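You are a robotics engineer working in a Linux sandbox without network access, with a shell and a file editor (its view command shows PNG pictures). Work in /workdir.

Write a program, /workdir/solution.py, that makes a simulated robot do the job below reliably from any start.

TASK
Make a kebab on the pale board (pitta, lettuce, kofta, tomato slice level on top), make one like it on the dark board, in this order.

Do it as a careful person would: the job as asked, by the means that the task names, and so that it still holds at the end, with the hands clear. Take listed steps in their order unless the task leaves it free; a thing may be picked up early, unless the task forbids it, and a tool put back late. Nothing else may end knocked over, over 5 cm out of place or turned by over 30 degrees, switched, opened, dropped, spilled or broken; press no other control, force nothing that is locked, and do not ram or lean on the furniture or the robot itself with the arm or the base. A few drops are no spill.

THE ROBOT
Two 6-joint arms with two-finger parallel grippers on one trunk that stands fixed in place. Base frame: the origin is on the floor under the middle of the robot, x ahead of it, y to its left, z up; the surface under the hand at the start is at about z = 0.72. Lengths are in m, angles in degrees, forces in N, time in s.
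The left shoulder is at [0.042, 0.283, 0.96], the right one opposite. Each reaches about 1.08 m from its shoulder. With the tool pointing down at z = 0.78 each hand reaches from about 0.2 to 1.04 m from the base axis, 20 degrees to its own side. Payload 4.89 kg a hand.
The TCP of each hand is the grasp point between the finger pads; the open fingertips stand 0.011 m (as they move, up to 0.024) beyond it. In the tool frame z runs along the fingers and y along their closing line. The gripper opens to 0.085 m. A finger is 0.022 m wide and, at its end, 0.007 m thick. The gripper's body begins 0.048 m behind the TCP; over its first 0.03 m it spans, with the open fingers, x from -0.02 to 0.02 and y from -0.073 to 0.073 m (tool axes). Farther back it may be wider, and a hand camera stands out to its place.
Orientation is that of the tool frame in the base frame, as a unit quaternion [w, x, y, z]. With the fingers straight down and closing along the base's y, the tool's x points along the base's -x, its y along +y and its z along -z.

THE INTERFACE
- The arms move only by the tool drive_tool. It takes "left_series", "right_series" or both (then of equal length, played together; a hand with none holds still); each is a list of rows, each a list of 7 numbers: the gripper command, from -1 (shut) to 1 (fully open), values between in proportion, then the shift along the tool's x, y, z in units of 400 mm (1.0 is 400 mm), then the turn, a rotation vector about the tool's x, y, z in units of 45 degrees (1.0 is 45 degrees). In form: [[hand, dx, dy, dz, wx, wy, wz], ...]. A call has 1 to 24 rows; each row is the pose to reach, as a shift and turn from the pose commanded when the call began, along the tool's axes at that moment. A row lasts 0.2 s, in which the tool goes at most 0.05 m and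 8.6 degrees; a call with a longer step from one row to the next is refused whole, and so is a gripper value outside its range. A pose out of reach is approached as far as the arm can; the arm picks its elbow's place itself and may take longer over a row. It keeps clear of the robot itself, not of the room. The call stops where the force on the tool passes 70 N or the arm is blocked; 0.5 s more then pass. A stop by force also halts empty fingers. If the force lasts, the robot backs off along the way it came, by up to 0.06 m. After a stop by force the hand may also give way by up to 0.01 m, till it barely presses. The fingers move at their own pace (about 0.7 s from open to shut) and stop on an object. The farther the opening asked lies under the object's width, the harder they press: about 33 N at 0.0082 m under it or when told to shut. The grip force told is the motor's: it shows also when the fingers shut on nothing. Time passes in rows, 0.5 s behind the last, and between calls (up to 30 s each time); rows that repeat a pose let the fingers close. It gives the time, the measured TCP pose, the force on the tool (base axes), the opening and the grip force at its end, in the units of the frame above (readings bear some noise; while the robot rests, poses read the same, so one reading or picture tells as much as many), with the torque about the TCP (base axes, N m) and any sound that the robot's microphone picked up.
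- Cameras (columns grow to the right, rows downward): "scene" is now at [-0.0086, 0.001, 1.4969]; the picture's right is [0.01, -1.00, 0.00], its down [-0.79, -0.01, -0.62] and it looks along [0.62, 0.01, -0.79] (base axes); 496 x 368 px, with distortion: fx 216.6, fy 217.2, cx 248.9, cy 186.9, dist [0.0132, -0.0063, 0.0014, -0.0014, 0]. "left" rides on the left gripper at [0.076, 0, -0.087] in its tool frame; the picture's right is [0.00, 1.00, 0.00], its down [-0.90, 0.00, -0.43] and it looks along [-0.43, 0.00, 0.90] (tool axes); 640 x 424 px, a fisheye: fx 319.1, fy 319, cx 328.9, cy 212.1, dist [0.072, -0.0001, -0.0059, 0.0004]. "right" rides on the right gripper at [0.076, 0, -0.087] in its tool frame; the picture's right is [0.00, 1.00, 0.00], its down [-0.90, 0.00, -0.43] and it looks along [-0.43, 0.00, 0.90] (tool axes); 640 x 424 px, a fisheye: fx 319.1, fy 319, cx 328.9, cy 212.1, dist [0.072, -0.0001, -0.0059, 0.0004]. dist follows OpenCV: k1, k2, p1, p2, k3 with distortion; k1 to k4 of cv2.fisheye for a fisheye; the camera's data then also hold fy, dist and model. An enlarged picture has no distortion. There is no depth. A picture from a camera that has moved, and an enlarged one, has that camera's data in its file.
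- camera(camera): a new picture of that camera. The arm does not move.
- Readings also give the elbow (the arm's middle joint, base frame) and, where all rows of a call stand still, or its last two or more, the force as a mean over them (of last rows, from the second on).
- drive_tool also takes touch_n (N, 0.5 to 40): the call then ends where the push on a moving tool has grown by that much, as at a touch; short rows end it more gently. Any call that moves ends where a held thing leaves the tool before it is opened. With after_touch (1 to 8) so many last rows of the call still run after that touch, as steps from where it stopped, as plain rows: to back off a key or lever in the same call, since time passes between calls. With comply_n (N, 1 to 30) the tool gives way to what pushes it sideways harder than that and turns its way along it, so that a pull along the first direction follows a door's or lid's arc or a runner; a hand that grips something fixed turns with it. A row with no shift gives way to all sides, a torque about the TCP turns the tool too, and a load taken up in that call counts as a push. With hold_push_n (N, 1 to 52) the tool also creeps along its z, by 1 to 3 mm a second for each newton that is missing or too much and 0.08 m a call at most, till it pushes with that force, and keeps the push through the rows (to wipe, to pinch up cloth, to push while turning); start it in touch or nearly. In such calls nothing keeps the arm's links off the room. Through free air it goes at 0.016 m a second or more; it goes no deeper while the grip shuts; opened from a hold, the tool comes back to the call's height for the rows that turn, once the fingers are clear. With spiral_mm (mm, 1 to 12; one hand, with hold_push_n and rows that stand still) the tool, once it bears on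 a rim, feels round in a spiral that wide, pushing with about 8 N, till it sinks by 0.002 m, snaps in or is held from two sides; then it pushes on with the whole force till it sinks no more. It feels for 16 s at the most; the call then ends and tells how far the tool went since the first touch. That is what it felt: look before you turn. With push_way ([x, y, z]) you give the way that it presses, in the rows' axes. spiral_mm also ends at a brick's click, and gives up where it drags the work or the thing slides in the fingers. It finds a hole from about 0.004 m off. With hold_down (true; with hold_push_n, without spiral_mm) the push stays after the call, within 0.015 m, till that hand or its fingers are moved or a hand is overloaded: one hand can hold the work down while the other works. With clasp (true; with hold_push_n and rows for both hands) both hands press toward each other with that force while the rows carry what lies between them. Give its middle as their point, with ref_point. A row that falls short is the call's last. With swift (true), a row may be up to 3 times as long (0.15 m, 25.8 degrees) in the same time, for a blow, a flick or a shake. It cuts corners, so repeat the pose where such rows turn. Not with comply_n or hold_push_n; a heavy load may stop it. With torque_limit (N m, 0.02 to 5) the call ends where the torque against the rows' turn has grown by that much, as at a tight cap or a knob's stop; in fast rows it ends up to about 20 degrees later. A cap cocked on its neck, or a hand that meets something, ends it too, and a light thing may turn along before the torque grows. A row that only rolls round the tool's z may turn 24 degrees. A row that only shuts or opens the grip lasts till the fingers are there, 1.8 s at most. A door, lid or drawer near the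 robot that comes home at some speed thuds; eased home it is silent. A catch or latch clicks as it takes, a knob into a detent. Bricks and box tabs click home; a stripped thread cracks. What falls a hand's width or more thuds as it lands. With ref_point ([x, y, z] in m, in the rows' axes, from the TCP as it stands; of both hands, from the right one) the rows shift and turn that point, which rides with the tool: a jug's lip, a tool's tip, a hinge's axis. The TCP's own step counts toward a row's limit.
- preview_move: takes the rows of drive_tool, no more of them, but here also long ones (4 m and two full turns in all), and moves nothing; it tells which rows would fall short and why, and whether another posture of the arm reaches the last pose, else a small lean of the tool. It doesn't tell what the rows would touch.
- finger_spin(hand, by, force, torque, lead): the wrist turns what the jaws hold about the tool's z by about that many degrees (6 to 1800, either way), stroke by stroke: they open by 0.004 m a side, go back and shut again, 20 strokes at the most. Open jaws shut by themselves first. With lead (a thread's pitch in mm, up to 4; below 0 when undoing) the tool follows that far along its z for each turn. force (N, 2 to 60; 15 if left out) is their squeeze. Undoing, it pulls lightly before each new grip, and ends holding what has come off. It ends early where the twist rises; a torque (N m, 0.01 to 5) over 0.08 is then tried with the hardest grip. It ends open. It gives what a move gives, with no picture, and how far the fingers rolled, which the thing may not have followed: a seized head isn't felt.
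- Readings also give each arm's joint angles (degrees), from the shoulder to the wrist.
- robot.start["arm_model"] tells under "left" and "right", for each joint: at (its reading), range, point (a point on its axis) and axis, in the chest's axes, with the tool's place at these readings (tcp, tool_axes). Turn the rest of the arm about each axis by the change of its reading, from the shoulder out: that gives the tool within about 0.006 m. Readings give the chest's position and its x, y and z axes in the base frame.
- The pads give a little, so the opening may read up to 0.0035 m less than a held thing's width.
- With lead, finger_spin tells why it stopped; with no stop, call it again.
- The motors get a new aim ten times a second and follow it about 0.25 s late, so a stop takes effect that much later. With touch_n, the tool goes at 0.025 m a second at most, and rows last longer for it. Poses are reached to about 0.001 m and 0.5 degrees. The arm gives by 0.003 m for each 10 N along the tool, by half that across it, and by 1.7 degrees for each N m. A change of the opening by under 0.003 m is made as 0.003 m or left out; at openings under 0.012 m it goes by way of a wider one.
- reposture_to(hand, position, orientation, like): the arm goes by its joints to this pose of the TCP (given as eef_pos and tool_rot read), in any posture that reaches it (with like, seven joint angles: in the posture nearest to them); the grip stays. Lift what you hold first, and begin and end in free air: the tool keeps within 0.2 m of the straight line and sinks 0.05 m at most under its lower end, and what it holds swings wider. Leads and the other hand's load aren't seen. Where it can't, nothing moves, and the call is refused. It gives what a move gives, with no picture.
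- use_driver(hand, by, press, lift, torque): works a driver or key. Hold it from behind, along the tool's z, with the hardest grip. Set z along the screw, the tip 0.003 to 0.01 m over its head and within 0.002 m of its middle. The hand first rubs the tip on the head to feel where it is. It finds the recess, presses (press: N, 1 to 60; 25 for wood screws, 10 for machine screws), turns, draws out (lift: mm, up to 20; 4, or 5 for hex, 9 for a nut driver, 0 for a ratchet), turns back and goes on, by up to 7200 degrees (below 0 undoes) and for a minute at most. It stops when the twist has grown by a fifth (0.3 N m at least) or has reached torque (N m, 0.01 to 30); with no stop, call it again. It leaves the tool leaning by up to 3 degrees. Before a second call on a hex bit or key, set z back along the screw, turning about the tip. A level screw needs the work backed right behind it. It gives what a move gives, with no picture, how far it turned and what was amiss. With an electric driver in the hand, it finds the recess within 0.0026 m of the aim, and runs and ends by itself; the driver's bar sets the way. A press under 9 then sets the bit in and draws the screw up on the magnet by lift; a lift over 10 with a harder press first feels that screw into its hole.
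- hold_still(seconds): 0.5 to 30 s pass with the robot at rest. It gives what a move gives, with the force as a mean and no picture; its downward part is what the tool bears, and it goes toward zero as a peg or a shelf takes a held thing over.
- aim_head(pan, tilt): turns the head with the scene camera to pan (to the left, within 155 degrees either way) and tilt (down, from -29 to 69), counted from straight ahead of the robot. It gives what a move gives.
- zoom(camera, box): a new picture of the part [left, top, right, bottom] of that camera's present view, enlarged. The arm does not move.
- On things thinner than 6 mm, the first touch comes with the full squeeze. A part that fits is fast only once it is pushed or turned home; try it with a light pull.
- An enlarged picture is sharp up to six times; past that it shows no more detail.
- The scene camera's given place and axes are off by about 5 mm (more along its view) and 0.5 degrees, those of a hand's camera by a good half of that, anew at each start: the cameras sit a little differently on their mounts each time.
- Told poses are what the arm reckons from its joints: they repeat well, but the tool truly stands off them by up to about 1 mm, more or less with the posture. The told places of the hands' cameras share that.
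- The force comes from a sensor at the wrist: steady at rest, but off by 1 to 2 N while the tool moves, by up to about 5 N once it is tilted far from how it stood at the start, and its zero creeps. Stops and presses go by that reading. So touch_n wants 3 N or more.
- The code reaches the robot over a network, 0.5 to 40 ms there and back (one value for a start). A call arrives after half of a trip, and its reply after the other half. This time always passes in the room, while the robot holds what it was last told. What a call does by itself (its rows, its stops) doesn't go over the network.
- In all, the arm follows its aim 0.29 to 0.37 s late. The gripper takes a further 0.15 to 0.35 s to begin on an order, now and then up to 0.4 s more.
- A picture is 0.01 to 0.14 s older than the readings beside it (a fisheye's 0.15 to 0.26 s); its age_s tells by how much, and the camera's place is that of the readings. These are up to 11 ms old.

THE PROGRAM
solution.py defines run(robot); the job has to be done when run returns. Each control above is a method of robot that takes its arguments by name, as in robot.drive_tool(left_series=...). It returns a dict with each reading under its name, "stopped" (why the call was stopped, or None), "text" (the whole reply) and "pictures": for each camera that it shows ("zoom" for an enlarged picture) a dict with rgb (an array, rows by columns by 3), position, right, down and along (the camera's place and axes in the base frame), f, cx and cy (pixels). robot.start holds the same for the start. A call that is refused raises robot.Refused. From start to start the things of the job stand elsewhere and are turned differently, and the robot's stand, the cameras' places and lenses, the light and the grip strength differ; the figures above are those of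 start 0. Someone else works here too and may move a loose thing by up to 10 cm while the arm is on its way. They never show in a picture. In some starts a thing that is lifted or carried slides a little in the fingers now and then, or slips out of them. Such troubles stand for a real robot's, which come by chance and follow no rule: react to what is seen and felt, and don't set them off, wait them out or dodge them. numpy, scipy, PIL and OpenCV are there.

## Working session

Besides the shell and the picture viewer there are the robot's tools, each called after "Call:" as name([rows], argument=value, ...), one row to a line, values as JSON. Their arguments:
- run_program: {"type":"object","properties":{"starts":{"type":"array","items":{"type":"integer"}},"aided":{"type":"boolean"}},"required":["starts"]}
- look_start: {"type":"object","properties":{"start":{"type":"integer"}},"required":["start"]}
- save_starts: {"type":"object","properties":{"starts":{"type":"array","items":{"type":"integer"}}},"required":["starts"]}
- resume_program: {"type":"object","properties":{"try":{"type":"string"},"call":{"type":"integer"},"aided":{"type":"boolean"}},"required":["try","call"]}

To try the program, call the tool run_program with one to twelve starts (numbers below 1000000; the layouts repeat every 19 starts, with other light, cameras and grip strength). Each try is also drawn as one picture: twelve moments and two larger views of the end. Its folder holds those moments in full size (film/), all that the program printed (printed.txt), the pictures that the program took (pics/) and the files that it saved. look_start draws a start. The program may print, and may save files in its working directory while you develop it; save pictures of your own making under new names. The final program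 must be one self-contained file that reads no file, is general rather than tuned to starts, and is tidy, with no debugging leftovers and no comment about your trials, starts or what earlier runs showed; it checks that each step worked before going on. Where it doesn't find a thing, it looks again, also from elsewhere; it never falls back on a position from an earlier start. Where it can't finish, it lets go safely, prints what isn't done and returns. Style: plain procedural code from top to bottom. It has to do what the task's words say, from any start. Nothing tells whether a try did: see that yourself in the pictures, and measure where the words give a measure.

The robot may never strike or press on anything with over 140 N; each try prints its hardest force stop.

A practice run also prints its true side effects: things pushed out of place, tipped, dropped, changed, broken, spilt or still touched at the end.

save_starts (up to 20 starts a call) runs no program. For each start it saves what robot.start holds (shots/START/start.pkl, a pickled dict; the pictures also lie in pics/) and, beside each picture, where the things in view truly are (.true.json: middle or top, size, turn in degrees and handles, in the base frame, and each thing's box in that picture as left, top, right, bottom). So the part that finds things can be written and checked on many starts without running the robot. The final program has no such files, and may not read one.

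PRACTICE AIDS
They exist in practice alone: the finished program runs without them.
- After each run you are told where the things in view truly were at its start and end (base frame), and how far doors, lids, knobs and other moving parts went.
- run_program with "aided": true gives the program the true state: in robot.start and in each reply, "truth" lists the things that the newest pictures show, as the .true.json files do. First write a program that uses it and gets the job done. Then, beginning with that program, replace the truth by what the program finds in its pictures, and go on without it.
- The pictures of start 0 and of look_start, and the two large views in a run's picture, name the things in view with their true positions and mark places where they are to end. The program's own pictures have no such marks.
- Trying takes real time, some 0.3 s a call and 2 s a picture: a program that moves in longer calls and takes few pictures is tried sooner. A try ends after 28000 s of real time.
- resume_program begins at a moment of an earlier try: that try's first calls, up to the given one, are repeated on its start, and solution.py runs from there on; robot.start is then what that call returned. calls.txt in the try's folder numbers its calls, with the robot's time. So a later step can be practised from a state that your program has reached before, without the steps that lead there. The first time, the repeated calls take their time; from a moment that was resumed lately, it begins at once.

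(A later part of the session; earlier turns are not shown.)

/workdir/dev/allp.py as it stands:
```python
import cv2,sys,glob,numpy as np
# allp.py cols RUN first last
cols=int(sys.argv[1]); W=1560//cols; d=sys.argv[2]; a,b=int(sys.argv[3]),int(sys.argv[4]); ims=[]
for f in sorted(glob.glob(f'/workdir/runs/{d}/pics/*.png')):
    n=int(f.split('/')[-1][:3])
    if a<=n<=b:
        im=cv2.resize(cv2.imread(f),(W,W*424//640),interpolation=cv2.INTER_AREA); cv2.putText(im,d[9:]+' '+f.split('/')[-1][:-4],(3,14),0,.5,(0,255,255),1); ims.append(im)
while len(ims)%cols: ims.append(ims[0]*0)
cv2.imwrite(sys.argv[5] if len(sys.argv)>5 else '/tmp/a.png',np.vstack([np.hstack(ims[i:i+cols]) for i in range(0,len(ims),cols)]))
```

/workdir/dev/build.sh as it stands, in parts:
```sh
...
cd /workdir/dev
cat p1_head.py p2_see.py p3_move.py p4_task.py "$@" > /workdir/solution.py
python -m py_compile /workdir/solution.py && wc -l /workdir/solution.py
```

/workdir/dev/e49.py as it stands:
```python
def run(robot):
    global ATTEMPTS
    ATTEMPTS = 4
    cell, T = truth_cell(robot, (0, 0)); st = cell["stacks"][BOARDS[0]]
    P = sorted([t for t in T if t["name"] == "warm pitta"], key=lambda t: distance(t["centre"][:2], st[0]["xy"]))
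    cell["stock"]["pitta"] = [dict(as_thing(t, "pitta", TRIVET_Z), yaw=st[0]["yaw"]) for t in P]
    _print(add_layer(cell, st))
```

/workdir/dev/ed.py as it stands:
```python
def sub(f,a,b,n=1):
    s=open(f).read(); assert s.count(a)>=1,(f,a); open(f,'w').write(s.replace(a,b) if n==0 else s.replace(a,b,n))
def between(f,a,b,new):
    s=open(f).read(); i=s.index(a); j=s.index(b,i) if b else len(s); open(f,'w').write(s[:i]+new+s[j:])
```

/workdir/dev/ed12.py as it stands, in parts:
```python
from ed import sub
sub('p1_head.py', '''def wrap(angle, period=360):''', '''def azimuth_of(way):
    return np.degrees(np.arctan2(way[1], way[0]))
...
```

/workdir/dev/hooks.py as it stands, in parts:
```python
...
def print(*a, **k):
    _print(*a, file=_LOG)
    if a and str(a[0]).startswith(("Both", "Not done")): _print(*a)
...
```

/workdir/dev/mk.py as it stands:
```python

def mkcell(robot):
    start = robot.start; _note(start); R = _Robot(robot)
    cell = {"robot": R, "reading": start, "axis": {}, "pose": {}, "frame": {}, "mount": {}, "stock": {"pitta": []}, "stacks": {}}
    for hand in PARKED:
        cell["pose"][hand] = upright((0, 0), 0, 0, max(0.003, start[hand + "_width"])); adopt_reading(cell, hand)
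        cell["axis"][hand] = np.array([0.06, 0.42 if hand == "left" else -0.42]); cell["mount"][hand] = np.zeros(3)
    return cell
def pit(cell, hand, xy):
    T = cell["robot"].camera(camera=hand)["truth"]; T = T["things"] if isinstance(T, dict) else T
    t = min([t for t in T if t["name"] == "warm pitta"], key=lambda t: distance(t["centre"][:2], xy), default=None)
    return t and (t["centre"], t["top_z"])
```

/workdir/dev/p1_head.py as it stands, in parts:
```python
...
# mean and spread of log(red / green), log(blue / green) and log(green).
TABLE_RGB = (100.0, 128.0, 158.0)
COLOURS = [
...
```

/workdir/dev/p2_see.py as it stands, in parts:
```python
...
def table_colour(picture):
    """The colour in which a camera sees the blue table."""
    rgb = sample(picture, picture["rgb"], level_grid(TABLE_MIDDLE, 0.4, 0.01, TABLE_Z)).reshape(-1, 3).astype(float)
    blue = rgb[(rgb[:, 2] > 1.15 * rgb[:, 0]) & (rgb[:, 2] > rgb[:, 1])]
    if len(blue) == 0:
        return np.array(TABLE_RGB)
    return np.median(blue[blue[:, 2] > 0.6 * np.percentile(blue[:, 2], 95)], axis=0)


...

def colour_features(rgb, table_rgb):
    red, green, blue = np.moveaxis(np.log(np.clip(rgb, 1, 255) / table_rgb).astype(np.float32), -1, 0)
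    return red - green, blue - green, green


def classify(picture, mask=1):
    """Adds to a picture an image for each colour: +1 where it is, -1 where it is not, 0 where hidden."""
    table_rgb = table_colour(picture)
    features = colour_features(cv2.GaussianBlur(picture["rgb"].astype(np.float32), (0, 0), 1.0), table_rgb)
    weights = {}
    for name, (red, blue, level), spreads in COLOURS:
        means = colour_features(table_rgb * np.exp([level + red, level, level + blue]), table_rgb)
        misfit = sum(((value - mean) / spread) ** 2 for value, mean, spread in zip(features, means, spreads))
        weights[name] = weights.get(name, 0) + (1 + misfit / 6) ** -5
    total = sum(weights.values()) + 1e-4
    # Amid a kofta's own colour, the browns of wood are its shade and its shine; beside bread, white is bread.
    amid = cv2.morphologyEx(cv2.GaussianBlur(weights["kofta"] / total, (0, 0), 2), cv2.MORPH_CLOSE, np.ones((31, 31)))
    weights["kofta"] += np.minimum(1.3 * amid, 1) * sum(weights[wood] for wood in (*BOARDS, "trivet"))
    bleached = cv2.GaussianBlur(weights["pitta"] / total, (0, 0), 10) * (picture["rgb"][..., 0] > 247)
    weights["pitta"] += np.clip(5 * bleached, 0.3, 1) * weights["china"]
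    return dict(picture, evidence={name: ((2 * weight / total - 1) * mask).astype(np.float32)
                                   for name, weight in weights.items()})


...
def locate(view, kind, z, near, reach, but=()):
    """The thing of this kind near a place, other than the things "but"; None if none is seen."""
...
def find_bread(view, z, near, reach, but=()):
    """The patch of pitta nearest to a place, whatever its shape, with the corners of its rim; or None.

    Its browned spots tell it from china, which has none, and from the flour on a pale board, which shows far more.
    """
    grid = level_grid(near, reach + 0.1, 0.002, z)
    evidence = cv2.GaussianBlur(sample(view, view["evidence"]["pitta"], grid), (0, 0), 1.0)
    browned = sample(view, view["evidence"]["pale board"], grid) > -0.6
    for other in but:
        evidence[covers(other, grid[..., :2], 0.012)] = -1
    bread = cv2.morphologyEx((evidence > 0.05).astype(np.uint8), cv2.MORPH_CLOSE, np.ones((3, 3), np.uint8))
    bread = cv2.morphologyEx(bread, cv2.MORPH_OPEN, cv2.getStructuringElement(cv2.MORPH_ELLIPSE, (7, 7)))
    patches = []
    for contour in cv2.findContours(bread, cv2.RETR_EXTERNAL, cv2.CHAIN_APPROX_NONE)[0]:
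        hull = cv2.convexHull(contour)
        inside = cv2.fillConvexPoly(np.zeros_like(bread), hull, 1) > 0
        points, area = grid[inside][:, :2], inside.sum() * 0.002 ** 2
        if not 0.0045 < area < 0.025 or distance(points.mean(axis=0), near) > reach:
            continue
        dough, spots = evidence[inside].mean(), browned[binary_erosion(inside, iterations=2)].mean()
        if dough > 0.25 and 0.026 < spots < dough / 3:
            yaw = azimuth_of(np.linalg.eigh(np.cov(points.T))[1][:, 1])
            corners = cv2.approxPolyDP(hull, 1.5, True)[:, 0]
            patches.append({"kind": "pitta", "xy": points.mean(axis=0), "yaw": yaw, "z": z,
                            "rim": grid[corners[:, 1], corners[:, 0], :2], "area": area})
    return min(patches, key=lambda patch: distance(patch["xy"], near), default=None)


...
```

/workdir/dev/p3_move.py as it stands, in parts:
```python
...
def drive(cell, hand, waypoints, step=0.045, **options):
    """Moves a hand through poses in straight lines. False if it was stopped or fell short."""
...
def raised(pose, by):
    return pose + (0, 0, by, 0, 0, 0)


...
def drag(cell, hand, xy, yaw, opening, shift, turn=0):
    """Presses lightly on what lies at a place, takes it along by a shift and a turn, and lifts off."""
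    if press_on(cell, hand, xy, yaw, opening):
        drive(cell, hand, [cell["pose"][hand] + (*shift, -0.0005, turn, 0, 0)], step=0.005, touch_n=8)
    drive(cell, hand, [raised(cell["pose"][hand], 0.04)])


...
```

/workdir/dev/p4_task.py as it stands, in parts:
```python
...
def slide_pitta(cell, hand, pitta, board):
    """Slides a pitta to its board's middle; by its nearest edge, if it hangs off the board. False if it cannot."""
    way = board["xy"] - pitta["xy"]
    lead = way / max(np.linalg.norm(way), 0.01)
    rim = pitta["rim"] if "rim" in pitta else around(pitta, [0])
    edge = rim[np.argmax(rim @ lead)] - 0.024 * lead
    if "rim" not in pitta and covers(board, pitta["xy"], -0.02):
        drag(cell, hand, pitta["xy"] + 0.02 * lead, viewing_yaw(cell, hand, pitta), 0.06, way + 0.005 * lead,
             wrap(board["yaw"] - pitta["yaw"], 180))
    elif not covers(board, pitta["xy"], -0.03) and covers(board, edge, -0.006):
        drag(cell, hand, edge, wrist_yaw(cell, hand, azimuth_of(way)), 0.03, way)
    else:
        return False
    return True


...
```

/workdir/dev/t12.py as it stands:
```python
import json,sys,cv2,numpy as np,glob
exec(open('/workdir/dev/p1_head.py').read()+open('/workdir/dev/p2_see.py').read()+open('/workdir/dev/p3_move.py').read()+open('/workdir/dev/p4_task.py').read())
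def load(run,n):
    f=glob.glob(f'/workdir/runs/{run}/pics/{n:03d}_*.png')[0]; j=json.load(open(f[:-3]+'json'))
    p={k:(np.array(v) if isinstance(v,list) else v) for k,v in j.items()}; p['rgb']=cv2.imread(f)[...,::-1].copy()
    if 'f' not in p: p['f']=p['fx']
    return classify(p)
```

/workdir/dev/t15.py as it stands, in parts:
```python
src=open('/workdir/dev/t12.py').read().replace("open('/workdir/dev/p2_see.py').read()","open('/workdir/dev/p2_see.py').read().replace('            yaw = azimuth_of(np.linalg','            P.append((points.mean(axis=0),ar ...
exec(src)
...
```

```bash
cd /workdir; for d in runs/113_* runs/114_*; do echo $d; cut -c1-200 $d/log.txt | grep -v "choose_hand" | tail -n +12; done; cd dev;  python allp.py 4 113_start147 0 999 /tmp/b.png; python allp.py 4 114_start141 0 999 /tmp/c.png; python -c "
import cv2,numpy as np
b=cv2.imread('/tmp/c.png'); b=np.clip(b*2.,0,255).astype('uint8')
cv2.imwrite('/tmp/a.png',np.vstack([cv2.imread('/tmp/b.png'),b]))"
```

```text
runs/113_start147
      TRUTH t=85.8 slatted trivet [0.827, 0.377, 0.734] yaw -93.0 tilt 0 top None
      TRUTH t=85.8 white tomato dish [0.801, 0.133, 0.724] yaw -76.0 tilt 0 top None
      TRUTH t=85.8 white fillings tray [0.694, -0.343, 0.726] yaw -105.0 tilt 0 top None
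  #1 t=87.5 l rows 2 p [0.6575, 0.2868, 0.8989] F [0.1, -0.4, 0.6] w 0.0851 gf 0.2   
  #2 t=None camera {'camera': 'left'}
 spot: pitta [0.6279 0.2856] yaw 88 z 0.7200 fit 0.46 | err [  0.9 -11.4] true z 0.731 yaw None
 inspect: pitta [0.6279 0.2856] yaw 88 z 0.7200 fit 0.46 | err [  0.9 -11.4] true z 0.731 yaw None
 lies_right: False
  #3 t=91.1 l rows 13 p [0.6212, 0.2253, 0.7981] F [-0.2, -0.5, 0.9] w 0.0304 gf 0.1   
  #4 t=94.3 l rows 20 p [0.6213, 0.2251, 0.7643] F [0.3, -0.2, 2.2] w 0.0304 gf 0.1 {'touch_n': 3} STOP stopped in row 13 (left hand): the force on the tool changed by as much as was asked; the comman
  #5 t=99.4 l rows 22 p [0.5849, 0.1248, 0.7642] F [0.2, 0.0, 0.7] w 0.0304 gf 0.0 {'touch_n': 8}  
      TRUTH t=99.4 warm pitta [0.626, 0.292, 0.732] yaw None tilt None top 0.747 corners [[0.622, 0.37, 0.723], [0.578, 0.224, 0.739], [0.636, 0.21, 0.739], [0.643, 0.372, 0.721]]
  #6 t=101.2 l rows 6 p [0.577, 0.1027, 0.7642] F [0.5, 0.1, 0.8] w 0.0304 gf 0.1 {'touch_n': 8}  
  #7 t=102.1 l rows 1 p [0.5765, 0.1025, 0.8041] F [-0.3, -0.6, 0.3] w 0.0304 gf 0.1   
 drag: None
 slide_pitta: True
  #8 t=105.3 l rows 13 p [0.6122, 0.1554, 0.8891] F [-1.0, -0.8, 0.3] w 0.0848 gf 0.0   
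  #9 t=None camera {'camera': 'left'}
 spot: HEAP [0.6208 0.2724] area 0.0104
  #10 t=106.9 l rows 3 p [0.6504, 0.2754, 0.8903] F [-0.3, -0.7, 0.6] w 0.0848 gf 0.1   
  #11 t=None camera {'camera': 'left'}
 spot: pitta [0.6282 0.277 ] yaw 90 z 0.7200 fit 0.49 | err [  2.2 -15. ] true z 0.732 yaw None
 inspect: pitta [0.6282 0.277 ] yaw 90 z 0.7200 fit 0.49 | err [  2.2 -15. ] true z 0.732 yaw None
 lies_right: False
  #12 t=109.9 l rows 10 p [0.6218, 0.2186, 0.7986] F [0.1, -0.1, 1.2] w 0.0304 gf 0.1   
  #13 t=113.3 l rows 20 p [0.6224, 0.2186, 0.7641] F [-0.1, -0.6, 2.2] w 0.0307 gf 0.6 {'touch_n': 3} STOP stopped in row 14 (left hand): the force on the tool changed by as much as was asked; the com
  #14 t=118.3 l rows 22 p [0.5828, 0.1175, 0.7634] F [0.8, 2.3, 4.6] w 0.0307 gf 0.1 {'touch_n': 8}  
      TRUTH t=118.3 warm pitta [0.6, 0.209, 0.741] yaw None tilt None top 0.753 corners [[0.601, 0.293, 0.737], [0.545, 0.125, 0.741], [0.588, 0.111, 0.738], [0.643, 0.264, 0.75]]
  #15 t=119.8 l rows 4 p [0.5777, 0.1033, 0.7636] F [0.6, 1.2, 3.5] w 0.0307 gf 0.3 {'touch_n': 8}  
      TRUTH t=119.8 warm pitta [0.594, 0.193, 0.741] yaw None tilt None top 0.753 corners [[0.594, 0.276, 0.741], [0.539, 0.111, 0.741], [0.587, 0.1, 0.738], [0.636, 0.246, 0.751]]
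  #16 t=120.6 l rows 1 p [0.578, 0.1031, 0.8029] F [-0.5, -0.7, 0.1] w 0.0304 gf 0.0   
 drag: None
 slide_pitta: True
  #17 t=123.9 l rows 13 p [0.6124, 0.1531, 0.8884] F [-0.6, -0.8, 0.3] w 0.0851 gf 0.0   
  #18 t=None camera {'camera': 'left'}
 spot: pitta [0.591  0.1828] yaw 75 z 0.7380 fit 0.49 | err [-1.  -7.2] true z 0.742 yaw None
 inspect: pitta [0.591  0.1828] yaw 75 z 0.7380 fit 0.49 | err [-1.  -7.2] true z 0.742 yaw None
 lies_right: True
 add_layer: True
runs/114_start141
      TRUTH t=87.9 slatted trivet [0.748, 0.236, 0.734] yaw -73.0 tilt 0 top None
      TRUTH t=87.9 white fillings tray [0.533, -0.412, 0.726] yaw -85.0 tilt 0 top None
      TRUTH t=87.9 white tomato dish [0.749, 0.033, 0.724] yaw -117.0 tilt 0 top None
  #1 t=89.6 l rows 2 p [0.5898, 0.2206, 0.8984] F [0.3, 0.5, 0.0] w 0.0853 gf 0.1   
  #2 t=None camera {'camera': 'left'}
 spot: pitta [0.5627 0.204 ] yaw 102 z 0.7200 fit 0.52 | err [  2.7 -19. ] true z 0.732 yaw None
 inspect: pitta [0.5627 0.204 ] yaw 102 z 0.7200 fit 0.52 | err [  2.7 -19. ] true z 0.732 yaw None
 lies_right: False
  #3 t=93.1 l rows 12 p [0.5737, 0.1443, 0.798] F [0.5, 0.3, 1.0] w 0.0299 gf 0.1   
  #4 t=96.4 l rows 20 p [0.5742, 0.1444, 0.7637] F [0.6, 0.0, 2.5] w 0.0302 gf 0.1 {'touch_n': 3} STOP stopped in row 14 (left hand): the force on the tool changed by as much as was asked; the command
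  #5 t=101.4 l rows 22 p [0.5787, 0.0355, 0.7632] F [0.6, 0.6, 0.3] w 0.0299 gf 0.1 {'touch_n': 8}  
      TRUTH t=101.4 warm pitta [0.561, 0.211, 0.733] yaw None tilt None top 0.747 corners [[0.58, 0.298, 0.723], [0.523, 0.28, 0.723], [0.537, 0.129, 0.74], [0.603, 0.143, 0.739]]
  #6 t=102.7 l rows 3 p [0.5792, 0.0261, 0.7632] F [0.0, 0.5, -0.1] w 0.0299 gf 0.0 {'touch_n': 8}  
  #7 t=103.5 l rows 1 p [0.5793, 0.0264, 0.8032] F [0.9, 0.1, -0.3] w 0.0299 gf 0.0   
 drag: None
 slide_pitta: True
  #8 t=106.5 l rows 12 p [0.5968, 0.0829, 0.8895] F [0.4, -0.4, 0.0] w 0.0853 gf 0.0   
  #9 t=None camera {'camera': 'left'}
 spot: pitta [0.5612 0.2035] yaw 101 z 0.7200 fit 0.53 | err [ 0.2 -7.5] true z 0.733 yaw None
  #10 t=108.1 l rows 3 p [0.5898, 0.21, 0.8713] F [0.5, 0.2, 0.0] w 0.0853 gf 0.1   
  #11 t=None camera {'camera': 'left'}
 spot: pitta [0.5649 0.2055] yaw 102 z 0.7200 fit 0.53 | err [ 3.9 -5.5] true z 0.733 yaw None
 inspect: pitta [0.5649 0.2055] yaw 102 z 0.7200 fit 0.53 | err [ 3.9 -5.5] true z 0.733 yaw None
 lies_right: False
  #12 t=111.3 l rows 12 p [0.5723, 0.1465, 0.7979] F [0.6, 0.0, 0.8] w 0.0302 gf 0.1   
  #13 t=114.6 l rows 20 p [0.5731, 0.1459, 0.764] F [0.6, -0.1, 2.6] w 0.031 gf 0.1 {'touch_n': 3} STOP stopped in row 14 (left hand): the force on the tool changed by as much as was asked; the comman
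  #14 t=119.7 l rows 22 p [0.5754, 0.0408, 0.7639] F [0.8, 1.4, 2.1] w 0.031 gf 0.0 {'touch_n': 8}  
      TRUTH t=119.7 warm pitta [0.569, 0.123, 0.741] yaw None tilt None top 0.745 corners [[0.594, 0.214, 0.738], [0.537, 0.202, 0.741], [0.543, 0.026, 0.741], [0.594, 0.027, 0.74]]
  #15 t=121.1 l rows 4 p [0.5761, 0.0262, 0.7638] F [0.6, 1.6, 2.2] w 0.031 gf 0.5 {'touch_n': 8}  
      TRUTH t=121.1 warm pitta [0.57, 0.107, 0.741] yaw None tilt None top 0.745 corners [[0.595, 0.198, 0.741], [0.538, 0.186, 0.741], [0.544, 0.012, 0.741], [0.595, 0.013, 0.74]]
  #16 t=121.9 l rows 1 p [0.5758, 0.0264, 0.8028] F [0.2, 0.5, 0.0] w 0.0302 gf 0.0   
 drag: None
 slide_pitta: True
  #17 t=125.4 l rows 14 p [0.5975, 0.0827, 0.8889] F [0.7, -0.4, 0.2] w 0.085 gf 0.0   
  #18 t=None camera {'camera': 'left'}
 spot: None
  #19 t=126.8 l rows 3 p [0.5979, 0.0832, 0.9886] F [0.1, 0.0, -0.5] w 0.085 gf 0.1   
  #20 t=None camera {'camera': 'left'}
 spot: None
 inspect: None
  #21 t=130.1 l rows 12 p [0.4496, 0.5597, 1.0112] F [1.0, -0.4, 0.1] w 0.085 gf 0.0   
  #22 t=None camera {'camera': 'scene'}
  #23 t=None zoom {'camera': 'scene', 'box': [63, 112, 424, 267]}
 spot: None
  #24 t=132.5 l rows 6 p [0.4191, 0.3001, 0.9812] F [0.6, 0.4, 0.3] w 0.085 gf 0.2   
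  #25 t=None camera {'camera': 'left'}
 spot: None
  #26 t=134.8 l rows 7 p [0.7205, 0.2997, 0.9806] F [0.4, -0.1, 0.4] w 0.085 gf 0.2   
  #27 t=None camera {'camera': 'left'}
 spot: None
  #28 t=137.1 l rows 7 p [0.7198, 0.0002, 0.9808] F [0.2, 0.5, 0.1] w 0.085 gf 0.0   
  #29 t=None camera {'camera': 'left'}
 spot: None
  #30 t=139.4 l rows 7 p [0.4202, 0.0008, 0.9815] F [0.5, -0.3, -0.1] w 0.085 gf 0.1   
  #31 t=None camera {'camera': 'left'}
 spot: None
  #32 t=142.9 l rows 13 p [0.4491, 0.5596, 1.0113] F [0.6, -0.2, 0.3] w 0.085 gf 0.1   
  #33 t=144.8 r rows 6 p [0.4197, -0.2999, 0.9817] F [0.1, -0.1, 0.2] w 0.0853 gf 0.0   
  #34 t=None camera {'camera': 'right'}
 spot: None
  #35 t=147.1 r rows 7 p [0.7202, -0.2995, 0.9822] F [-0.3, 0.1, 0.0] w 0.0853 gf 0.0   
  #36 t=None camera {'camera': 'right'}
 spot: None
  #37 t=150.2 r rows 7 p [0.7198, -0.0005, 0.9816] F [-0.2, -0.2, 0.3] w 0.0853 gf 0.0   
  #38 t=None camera {'camera': 'right'}
 spot: HEAP [0.5884 0.1242] area 0.0070
 search: HEAP [0.5884 0.1242] area 0.0070
  #39 t=155.0 r rows 14 p [0.4502, -0.5596, 1.0111] F [-0.1, -0.2, 0.0] w 0.0853 gf 0.1   
  #40 t=158.7 l rows 11 p [0.6179, 0.1262, 0.8906] F [0.3, 0.2, 0.1] w 0.085 gf 0.0   
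  #41 t=None camera {'camera': 'left'}
 spot: None
  #42 t=161.1 l rows 3 p [0.6184, 0.1257, 0.9909] F [0.8, -0.1, 0.1] w 0.085 gf 0.1   
  #43 t=None camera {'camera': 'left'}
 spot: None
 inspect: None
  #44 t=164.2 l rows 11 p [0.4495, 0.5598, 1.012] F [0.5, 0.1, 0.4] w 0.085 gf 0.0   
  #45 t=None camera {'camera': 'scene'}
  #46 t=None zoom {'camera': 'scene', 'box': [63, 112, 424, 267]}
 spot: None
  #47 t=166.5 l rows 6 p [0.4196, 0.3, 0.9815] F [0.9, 0.3, 0.5] w 0.085 gf 0.1   
  #48 t=None camera {'camera': 'left'}
 spot: None
  #49 t=168.8 l rows 7 p [0.7204, 0.2999, 0.9813] F [0.4, 0.1, 0.2] w 0.085 gf 0.1   
  #50 t=None camera {'camera': 'left'}
 spot: None
  #51 t=172.0 l rows 7 p [0.7205, 0.0008, 0.9803] F [0.6, -0.1, 0.3] w 0.085 gf 0.0   
  #52 t=None camera {'camera': 'left'}
 spot: None
  #53 t=175.2 l rows 7 p [0.4203, -0.0001, 0.9816] F [0.8, 0.3, 0.0] w 0.085 gf 0.0   
  #54 t=None camera {'camera': 'left'}
 spot: None
  #55 t=178.7 l rows 13 p [0.4503, 0.5598, 1.0116] F [0.4, -0.3, 0.1] w 0.085 gf 0.1   
  #56 t=180.6 r rows 6 p [0.4194, -0.2996, 0.9815] F [-0.2, -0.2, -0.1] w 0.0853 gf 0.2   
  #57 t=None camera {'camera': 'right'}
 spot: None
  #58 t=182.8 r rows 7 p [0.7205, -0.2995, 0.9815] F [-0.6, -0.5, -0.1] w 0.0853 gf 0.1   
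  #59 t=None camera {'camera': 'right'}
 spot: None
  #60 t=185.4 r rows 7 p [0.7199, 0.0007, 0.9817] F [-0.3, 0.0, -0.3] w 0.0853 gf 0.0   
  #61 t=None camera {'camera': 'right'}
 spot: HEAP [0.5882 0.1249] area 0.0071
 search: HEAP [0.5882 0.1249] area 0.0071
  #62 t=189.2 r rows 14 p [0.4493, -0.5595, 1.011] F [-0.3, 0.3, 0.3] w 0.0853 gf 0.2   
  #63 t=192.9 l rows 11 p [0.6183, 0.1267, 0.8914] F [0.3, -0.2, 0.1] w 0.085 gf 0.0   
  #64 t=None camera {'camera': 'left'}
 spot: None
  #65 t=194.4 l rows 3 p [0.6183, 0.1265, 0.9916] F [0.3, -0.2, 0.1] w 0.085 gf 0.0   
  #66 t=None camera {'camera': 'left'}
 spot: None
 inspect: None
 add_layer: False
```

View /tmp/a.png

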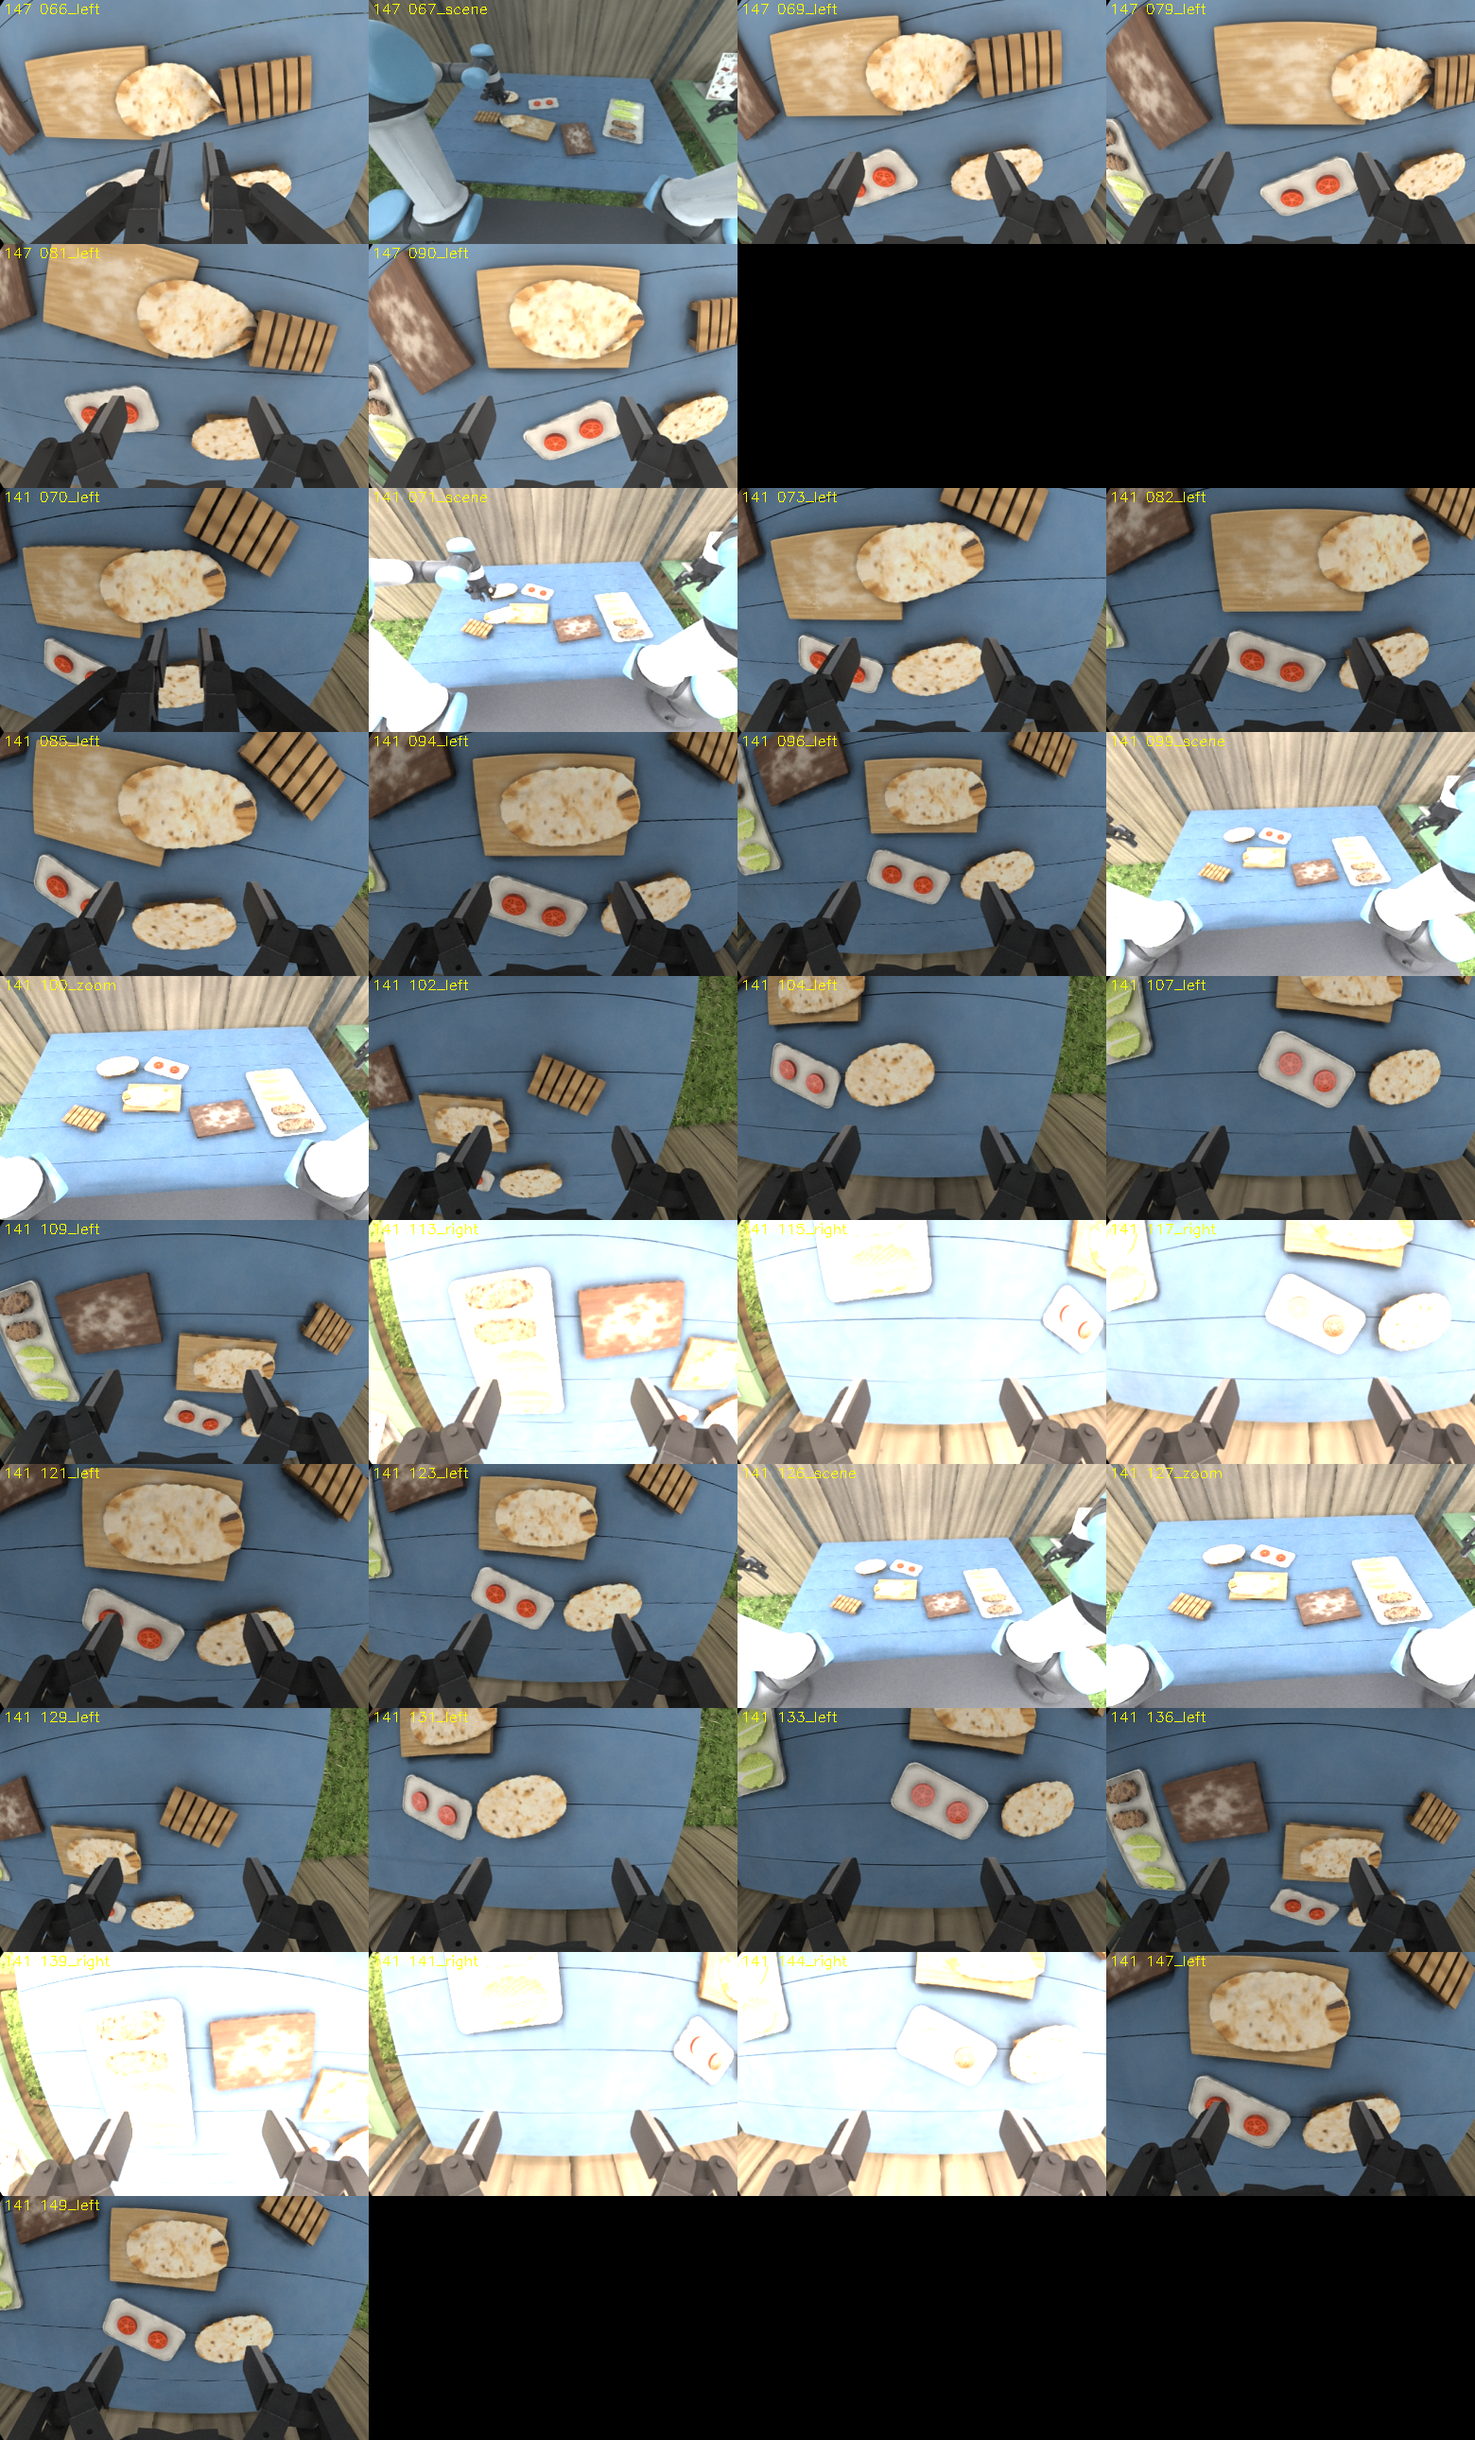

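```bash
cd /workdir/runs; python - <<'E'
import cv2,numpy as np
fs=['104_start141/pics/067_left.png','114_start141/pics/070_left.png','114_start141/pics/094_left.png','104_start147/pics/064_left.png','113_start147/pics/066_left.png','113_start147/pics/090_left.png']
ims=[]
for f in fs:
    im=cv2.imread(f); print(f, im[300:320,20:60].mean((0,1)), im[130:170,250:330].mean((0,1)))
    im=im[40:260,150:480]
    if '141' in f: im=np.clip(im*1.8,0,255).astype('uint8')
    ims.append(cv2.resize(im,(520,346),interpolation=cv2.INTER_CUBIC))
cv2.imwrite('/tmp/a.png',np.vstack([np.hstack(ims[:3]),np.hstack(ims[3:])]))
E
```

```text
104_start141/pics/067_left.png [63.56125 52.67375 41.1375 ] [ 80.3590625  96.6846875 103.7475   ]
114_start141/pics/070_left.png [62.725   52.04625 40.58   ] [ 77.50625    94.5628125 103.224375 ]
114_start141/pics/094_left.png [56.59875 46.67    35.89625] [67.6078125 83.398125  93.399375 ]
104_start147/pics/064_left.png [154.91375 133.73    110.33125] [193.4159375 234.2921875 251.1115625]
113_start147/pics/066_left.png [153.37875 132.41875 109.1375 ] [192.8334375 232.6553125 250.519375 ]
113_start147/pics/090_left.png [179.30375 226.9075  228.11125] [185.65375   232.016875  249.3378125]
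```

View /tmp/a.png

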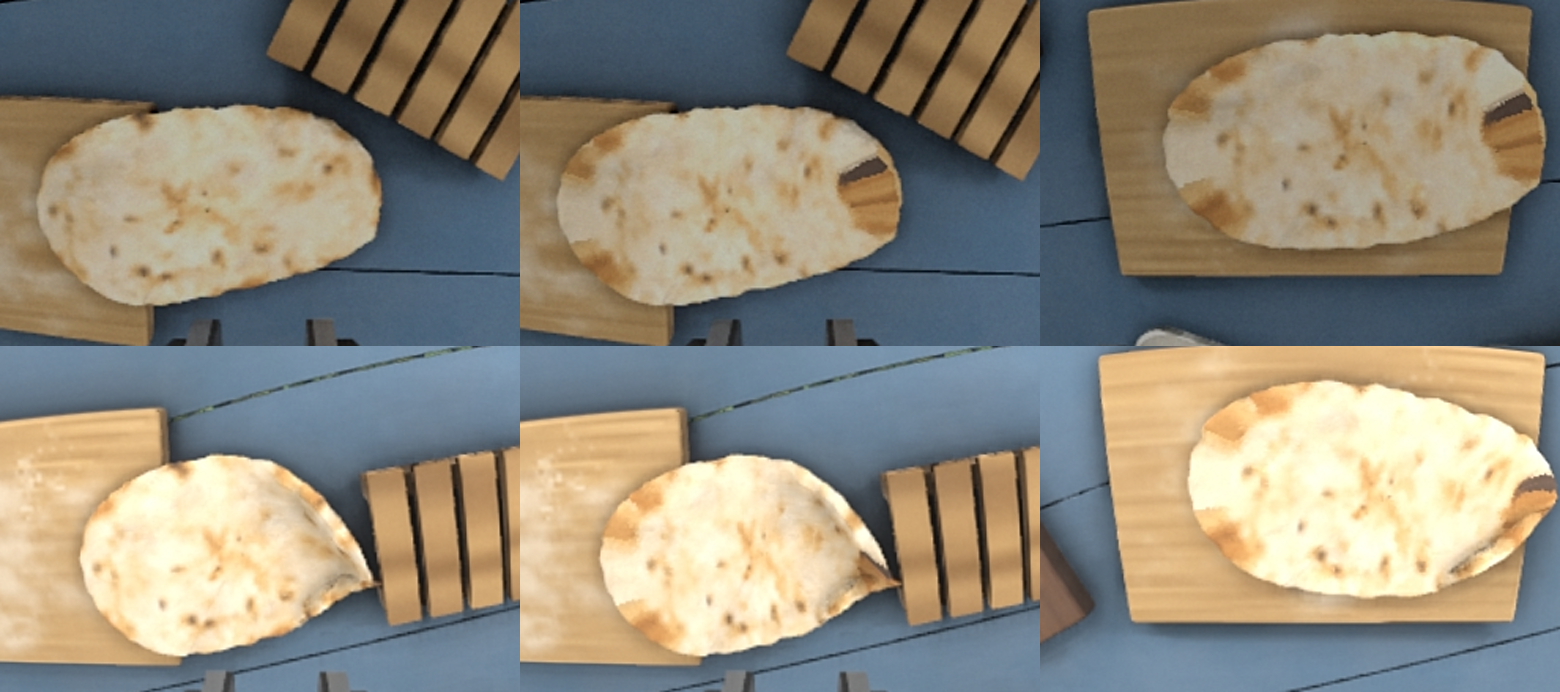

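```bash
cd /workdir/dev; cat > t16.py <<'E'
exec(open('/workdir/dev/t12.py').read())
COL={'table':(160,80,0),'china':(255,255,255),'trivet':(0,100,200),'pale board':(0,220,220),'dark board':(40,40,120),'pitta':(255,0,255),'lettuce':(0,255,0),'kofta':(120,120,120),'tomato':(0,0,255)}
ims=[]
for a in sys.argv[1:]:
    run,n=a.split(':'); v=load(run,int(n)); tc=table_colour(v)
    lab=np.zeros_like(v['rgb'])
    for k,c in COL.items(): lab[v['evidence'][k]>0]=c
    rgb=np.clip(v['rgb'][...,::-1]*(128/tc[1]),0,255).astype('uint8')
    ims.append(np.vstack([cv2.resize(rgb,(390,258)),cv2.resize(lab,(390,258))]))
    t=locate(v,'pitta',0.738,np.array([0.57,0.11]),0.05); print(a,tc,t)
    if n=='94':
        for name,(r,c) in {'pitta':(slice(110,170),slice(290,390)),'board':(slice(70,190),slice(195,215))}.items():
            f=colour_features(v['rgb'][r,c].astype(np.float32),tc); print(name,[np.percentile(x,(10,50,90)).round(3) for x in f])
cv2.imwrite('/tmp/a.png',np.hstack(ims))
E
python t16.py 114_start141:94 114_start141:96 104_start141:28 104_start141:67
```

```text
114_start141:94 [36. 46. 56.] {'kind': 'pitta', 'xy': array([0.569, 0.11 ]), 'yaw': np.float64(92.0), 'z': 0.738, 'fit': 0.532805860042572}
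pitta [array([0.309, 0.345, 0.417]), array([-0.526, -0.391, -0.329]), array([0.515, 0.626, 0.682])]
board [array([0.427, 0.446, 0.465]), array([-0.611, -0.585, -0.553]), array([0.214, 0.266, 0.33 ])]
114_start141:96 [37. 48. 58.] {'kind': 'pitta', 'xy': array([0.568, 0.108]), 'yaw': np.float64(93.0), 'z': 0.738, 'fit': 0.5231791734695435}
104_start141:28 [40. 52. 63.] None
104_start141:67 [41. 52. 63.] None
```

View /tmp/a.png

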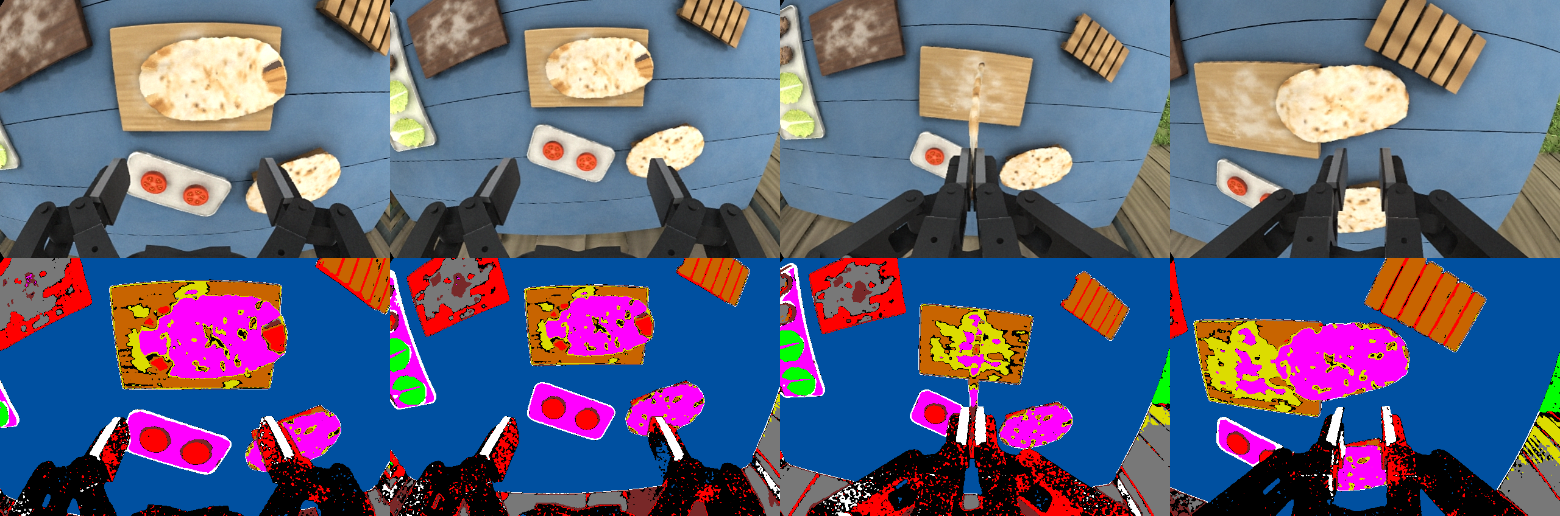

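```bash
cd /workdir/dev; mkdir -p v12a; cp p?_*.py v12a/; python - <<'E'
from ed import sub, between
sub('p2_see.py','''        if dough > 0.25 and 0.026 < spots < dough / 3:''','''        if dough > 0.25 and spots > 0.026 and (spots < dough / 3 or area > 0.009):''')
sub('p2_see.py','''    Its browned spots tell it from china, which has none, and from the flour on a pale board, which shows far more.
''','''    Its browned spots tell it from china. The flour on a pale board is a smaller patch, with far more brown in it.
''')
between('p2_see.py','def colour_features(','    weights = {}','''def exposed(rgb, table_rgb):
    """Colours as they would be if the table showed in its usual one. Values less the dark offset scale with light."""
    return (rgb - DARK_OFFSET) * (TABLE_RGB - DARK_OFFSET) / (table_rgb - DARK_OFFSET) + DARK_OFFSET


def colour_features(rgb):
    red, green, blue = np.moveaxis(np.log(np.maximum(rgb, 1) / TABLE_RGB).astype(np.float32), -1, 0)
    return red - green, blue - green, green


def classify(picture, mask=1):
    """Adds to a picture an image for each colour: +1 where it is, -1 where it is not, 0 where hidden."""
    table_rgb = table_colour(picture)
    features = colour_features(exposed(cv2.GaussianBlur(picture["rgb"].astype(np.float32), (0, 0), 1.0), table_rgb))
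''')
sub('p2_see.py','''        means = colour_features(table_rgb * np.exp([level + red, level, level + blue]), table_rgb)
''','''        rgb = TABLE_RGB * np.exp([level + red, level, level + blue])
        means = colour_features(np.minimum(rgb, exposed(255, table_rgb)))
''')
sub('p2_see.py','return np.array(TABLE_RGB)','return TABLE_RGB')
sub('p1_head.py','TABLE_RGB = (100.0, 128.0, 158.0)','TABLE_RGB = np.array([100.0, 128.0, 158.0])\nDARK_OFFSET = -14  # the value to which the sRGB curve would fall in no light')
E
cat > t17.py <<'E'
import json,sys,cv2,numpy as np,glob,pickle
from multiprocessing import Pool
cv2.setNumThreads(1)
def mod(d):
    g={}; exec(''.join(open(f'{d}/p{n}.py').read() for n in ('1_head','2_see','3_move','4_task')),g); return g
O,N=mod('v11'),mod('.')
def pic(f):
    j=json.load(open(f)); p={k:(np.array(v) if isinstance(v,list) else v) for k,v in j.items()}; p['rgb']=cv2.imread(f[:-4]+'png')[...,::-1].copy(); return p
def f(d):
    out=[]; fs=sorted(glob.glob(d+'/pics/*.json'))
    z=[x for x in fs if 'zoom' in x][0]; p=pic(z); vo,vn=O['classify'](p),N['classify'](p); things=[]
    for kind in O['BOARDS']+O['LAYERS']:
        got=[]
        for _ in range(1 if 'board' in kind else 2):
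            t=O['locate'](vo,kind,O['floor_heights'](kind)[0],O['TABLE_MIDDLE'],0.5,got)
            if t: got.append(t); out.append((d[-3:],'zoom',kind,O['table_colour'](p)[1],O['fit_of'](vo,t),N['fit_of'](vn,t)))
        things+=got
    L=[x for x in fs if 'left' in x][1:4]; R=[x for x in fs if 'right' in x][1:9]
    for x in L+R:
        p=pic(x); vo,vn=O['classify'](p),N['classify'](p)
        for t in things:
            px=O['project'](p,np.array([*t['xy'],t['z']]))
            if not (150<px[0]<490 and 60<px[1]<230): continue
            a,b=O['fit_of'](vo,t),N['fit_of'](vn,t)
            if max(a,b)>0.35: out.append((d[-3:],x.split('/')[-1][:-5],t['kind'],O['table_colour'](p)[1],a,b))
    return out
ds=[d for d in sorted(glob.glob('/workdir/runs/10[0-4]_*')) if int(d.split('start')[1])>=102]
with Pool(2) as p: R=sum(p.map(f,ds),[])
pickle.dump(R,open('/tmp/R17.pkl','wb'))
print(len(ds),len(R))
for kind in O['BOARDS']+O['LAYERS']:
    for lo,hi in ((0,70),(70,95),(95,120),(120,145),(145,255)):
        r=np.array([x[4:] for x in R if x[2]==kind and lo<=x[3]<hi])
        if len(r): print(f'{kind:11s} G {lo}-{hi} n={len(r):3d} mean {r.mean(0).round(3)} min {r.min(0).round(2)} worst change {(r[:,1]-r[:,0]).min():.2f}')
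E
time python t17.py
```

```text
46 854
pale board  G 0-70 n=  1 mean [0.137 0.531] min [0.14 0.53] worst change 0.39
pale board  G 95-120 n= 48 mean [0.618 0.628] min [0.36 0.36] worst change -0.01
pale board  G 120-145 n= 72 mean [0.568 0.56 ] min [0.35 0.35] worst change -0.03
pale board  G 145-255 n= 13 mean [0.637 0.619] min [0.48 0.46] worst change -0.03
dark board  G 95-120 n= 36 mean [0.7   0.711] min [0.4  0.42] worst change -0.00
dark board  G 120-145 n= 23 mean [0.684 0.683] min [0.38 0.38] worst change -0.01
dark board  G 145-255 n=  2 mean [0.594 0.578] min [0.5  0.48] worst change -0.02
pitta       G 0-70 n=  2 mean [0.54  0.567] min [0.52 0.53] worst change 0.01
pitta       G 95-120 n= 72 mean [0.644 0.648] min [0.48 0.48] worst change -0.00
pitta       G 120-145 n= 67 mean [0.639 0.639] min [0.37 0.37] worst change -0.00
pitta       G 145-255 n= 18 mean [0.702 0.701] min [0.61 0.61] worst change -0.00
lettuce     G 95-120 n= 82 mean [0.674 0.676] min [0.37 0.37] worst change -0.01
lettuce     G 120-145 n=119 mean [0.67  0.671] min [0.36 0.36] worst change -0.00
lettuce     G 145-255 n= 11 mean [0.665 0.666] min [0.37 0.37] worst change -0.00
kofta       G 95-120 n= 78 mean [0.563 0.563] min [0.41 0.37] worst change -0.06
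kofta       G 120-145 n= 90 mean [0.551 0.55 ] min [0.35 0.35] worst change -0.01
kofta       G 145-255 n= 16 mean [0.569 0.578] min [0.34 0.35] worst change -0.00
tomato      G 95-120 n= 66 mean [0.627 0.633] min [0.54 0.54] worst change -0.01
tomato      G 120-145 n= 38 mean [0.637 0.636] min [0.55 0.55] worst change -0.01
real	0m44.471s
user	1m25.521s
sys	0m1.883s
```

```bash
cd /workdir/dev; python - <<'E'
from ed import sub
sub('p3_move.py','''        drive(cell, hand, [cell["pose"][hand] + (*shift, -0.0005, turn, 0, 0)], step=0.005, touch_n=8)
''','''        low = raised(cell["pose"][hand], -0.0007)
        drive(cell, hand, [low, low + (*shift, 0, turn, 0, 0)], step=0.005, touch_n=8)
''')
sub('p4_task.py','- 0.024 * lead','- 0.03 * lead')
E
./build.sh hooks.py mk.py e48.py e49.py
```

```text
1305 /workdir/solution.py
```

Call:
resume_program(try="104_start141", call=54, aided=true)

```text
start 141: the program ran to its end; ended at 116 s after 16 calls; force stops 0; side effects: none; picture: runs/115_start141/film.png
truly, at the start (base frame, m): warm pitta middle [0.474, 0.328, 0.751]; warm pitta middle [0.748, 0.235, 0.751]; cos lettuce leaf middle [0.556, -0.409, 0.732], turned -85.0 degrees; cos lettuce leaf middle [0.654, -0.4, 0.732], turned -85.0 degrees; lamb kofta middle [0.403, -0.424, 0.734]; lamb kofta middle [0.475, -0.421, 0.733]; tomato slice middle [0.767, 0.066, 0.729]; tomato slice middle [0.732, -0.001, 0.729]; pale board middle [0.568, 0.085, 0.729], turned -95.0 degrees; dark board middle [0.452, -0.161, 0.729], turned 98.0 degrees; slatted trivet middle [0.748, 0.236, 0.734], turned -73.0 degrees; white fillings tray middle [0.533, -0.412, 0.726], turned -85.0 degrees; slatted trivet middle [0.473, 0.327, 0.734], turned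 -114.0 degrees; white tomato dish middle [0.749, 0.033, 0.724], turned -117.0 degrees
truly, at the end (base frame, m): warm pitta middle [0.572, 0.091, 0.741]; warm pitta middle [0.748, 0.235, 0.751]; cos lettuce leaf middle [0.556, -0.409, 0.732], turned -85.0 degrees; cos lettuce leaf middle [0.654, -0.4, 0.732], turned -85.0 degrees; lamb kofta middle [0.403, -0.424, 0.734]; lamb kofta middle [0.475, -0.421, 0.733]; tomato slice middle [0.767, 0.066, 0.729]; tomato slice middle [0.732, -0.001, 0.729]; pale board middle [0.569, 0.085, 0.729], turned -95.0 degrees; dark board middle [0.452, -0.161, 0.729], turned 98.0 degrees; white tomato dish middle [0.749, 0.033, 0.724], turned -117.0 degrees; slatted trivet middle [0.748, 0.236, 0.734], turned -73.0 degrees; slatted trivet middle [0.473, 0.326, 0.734], turned -114.0 degrees; white fillings tray middle [0.533, -0.412, 0.726], turned -85.0 degrees
True
```

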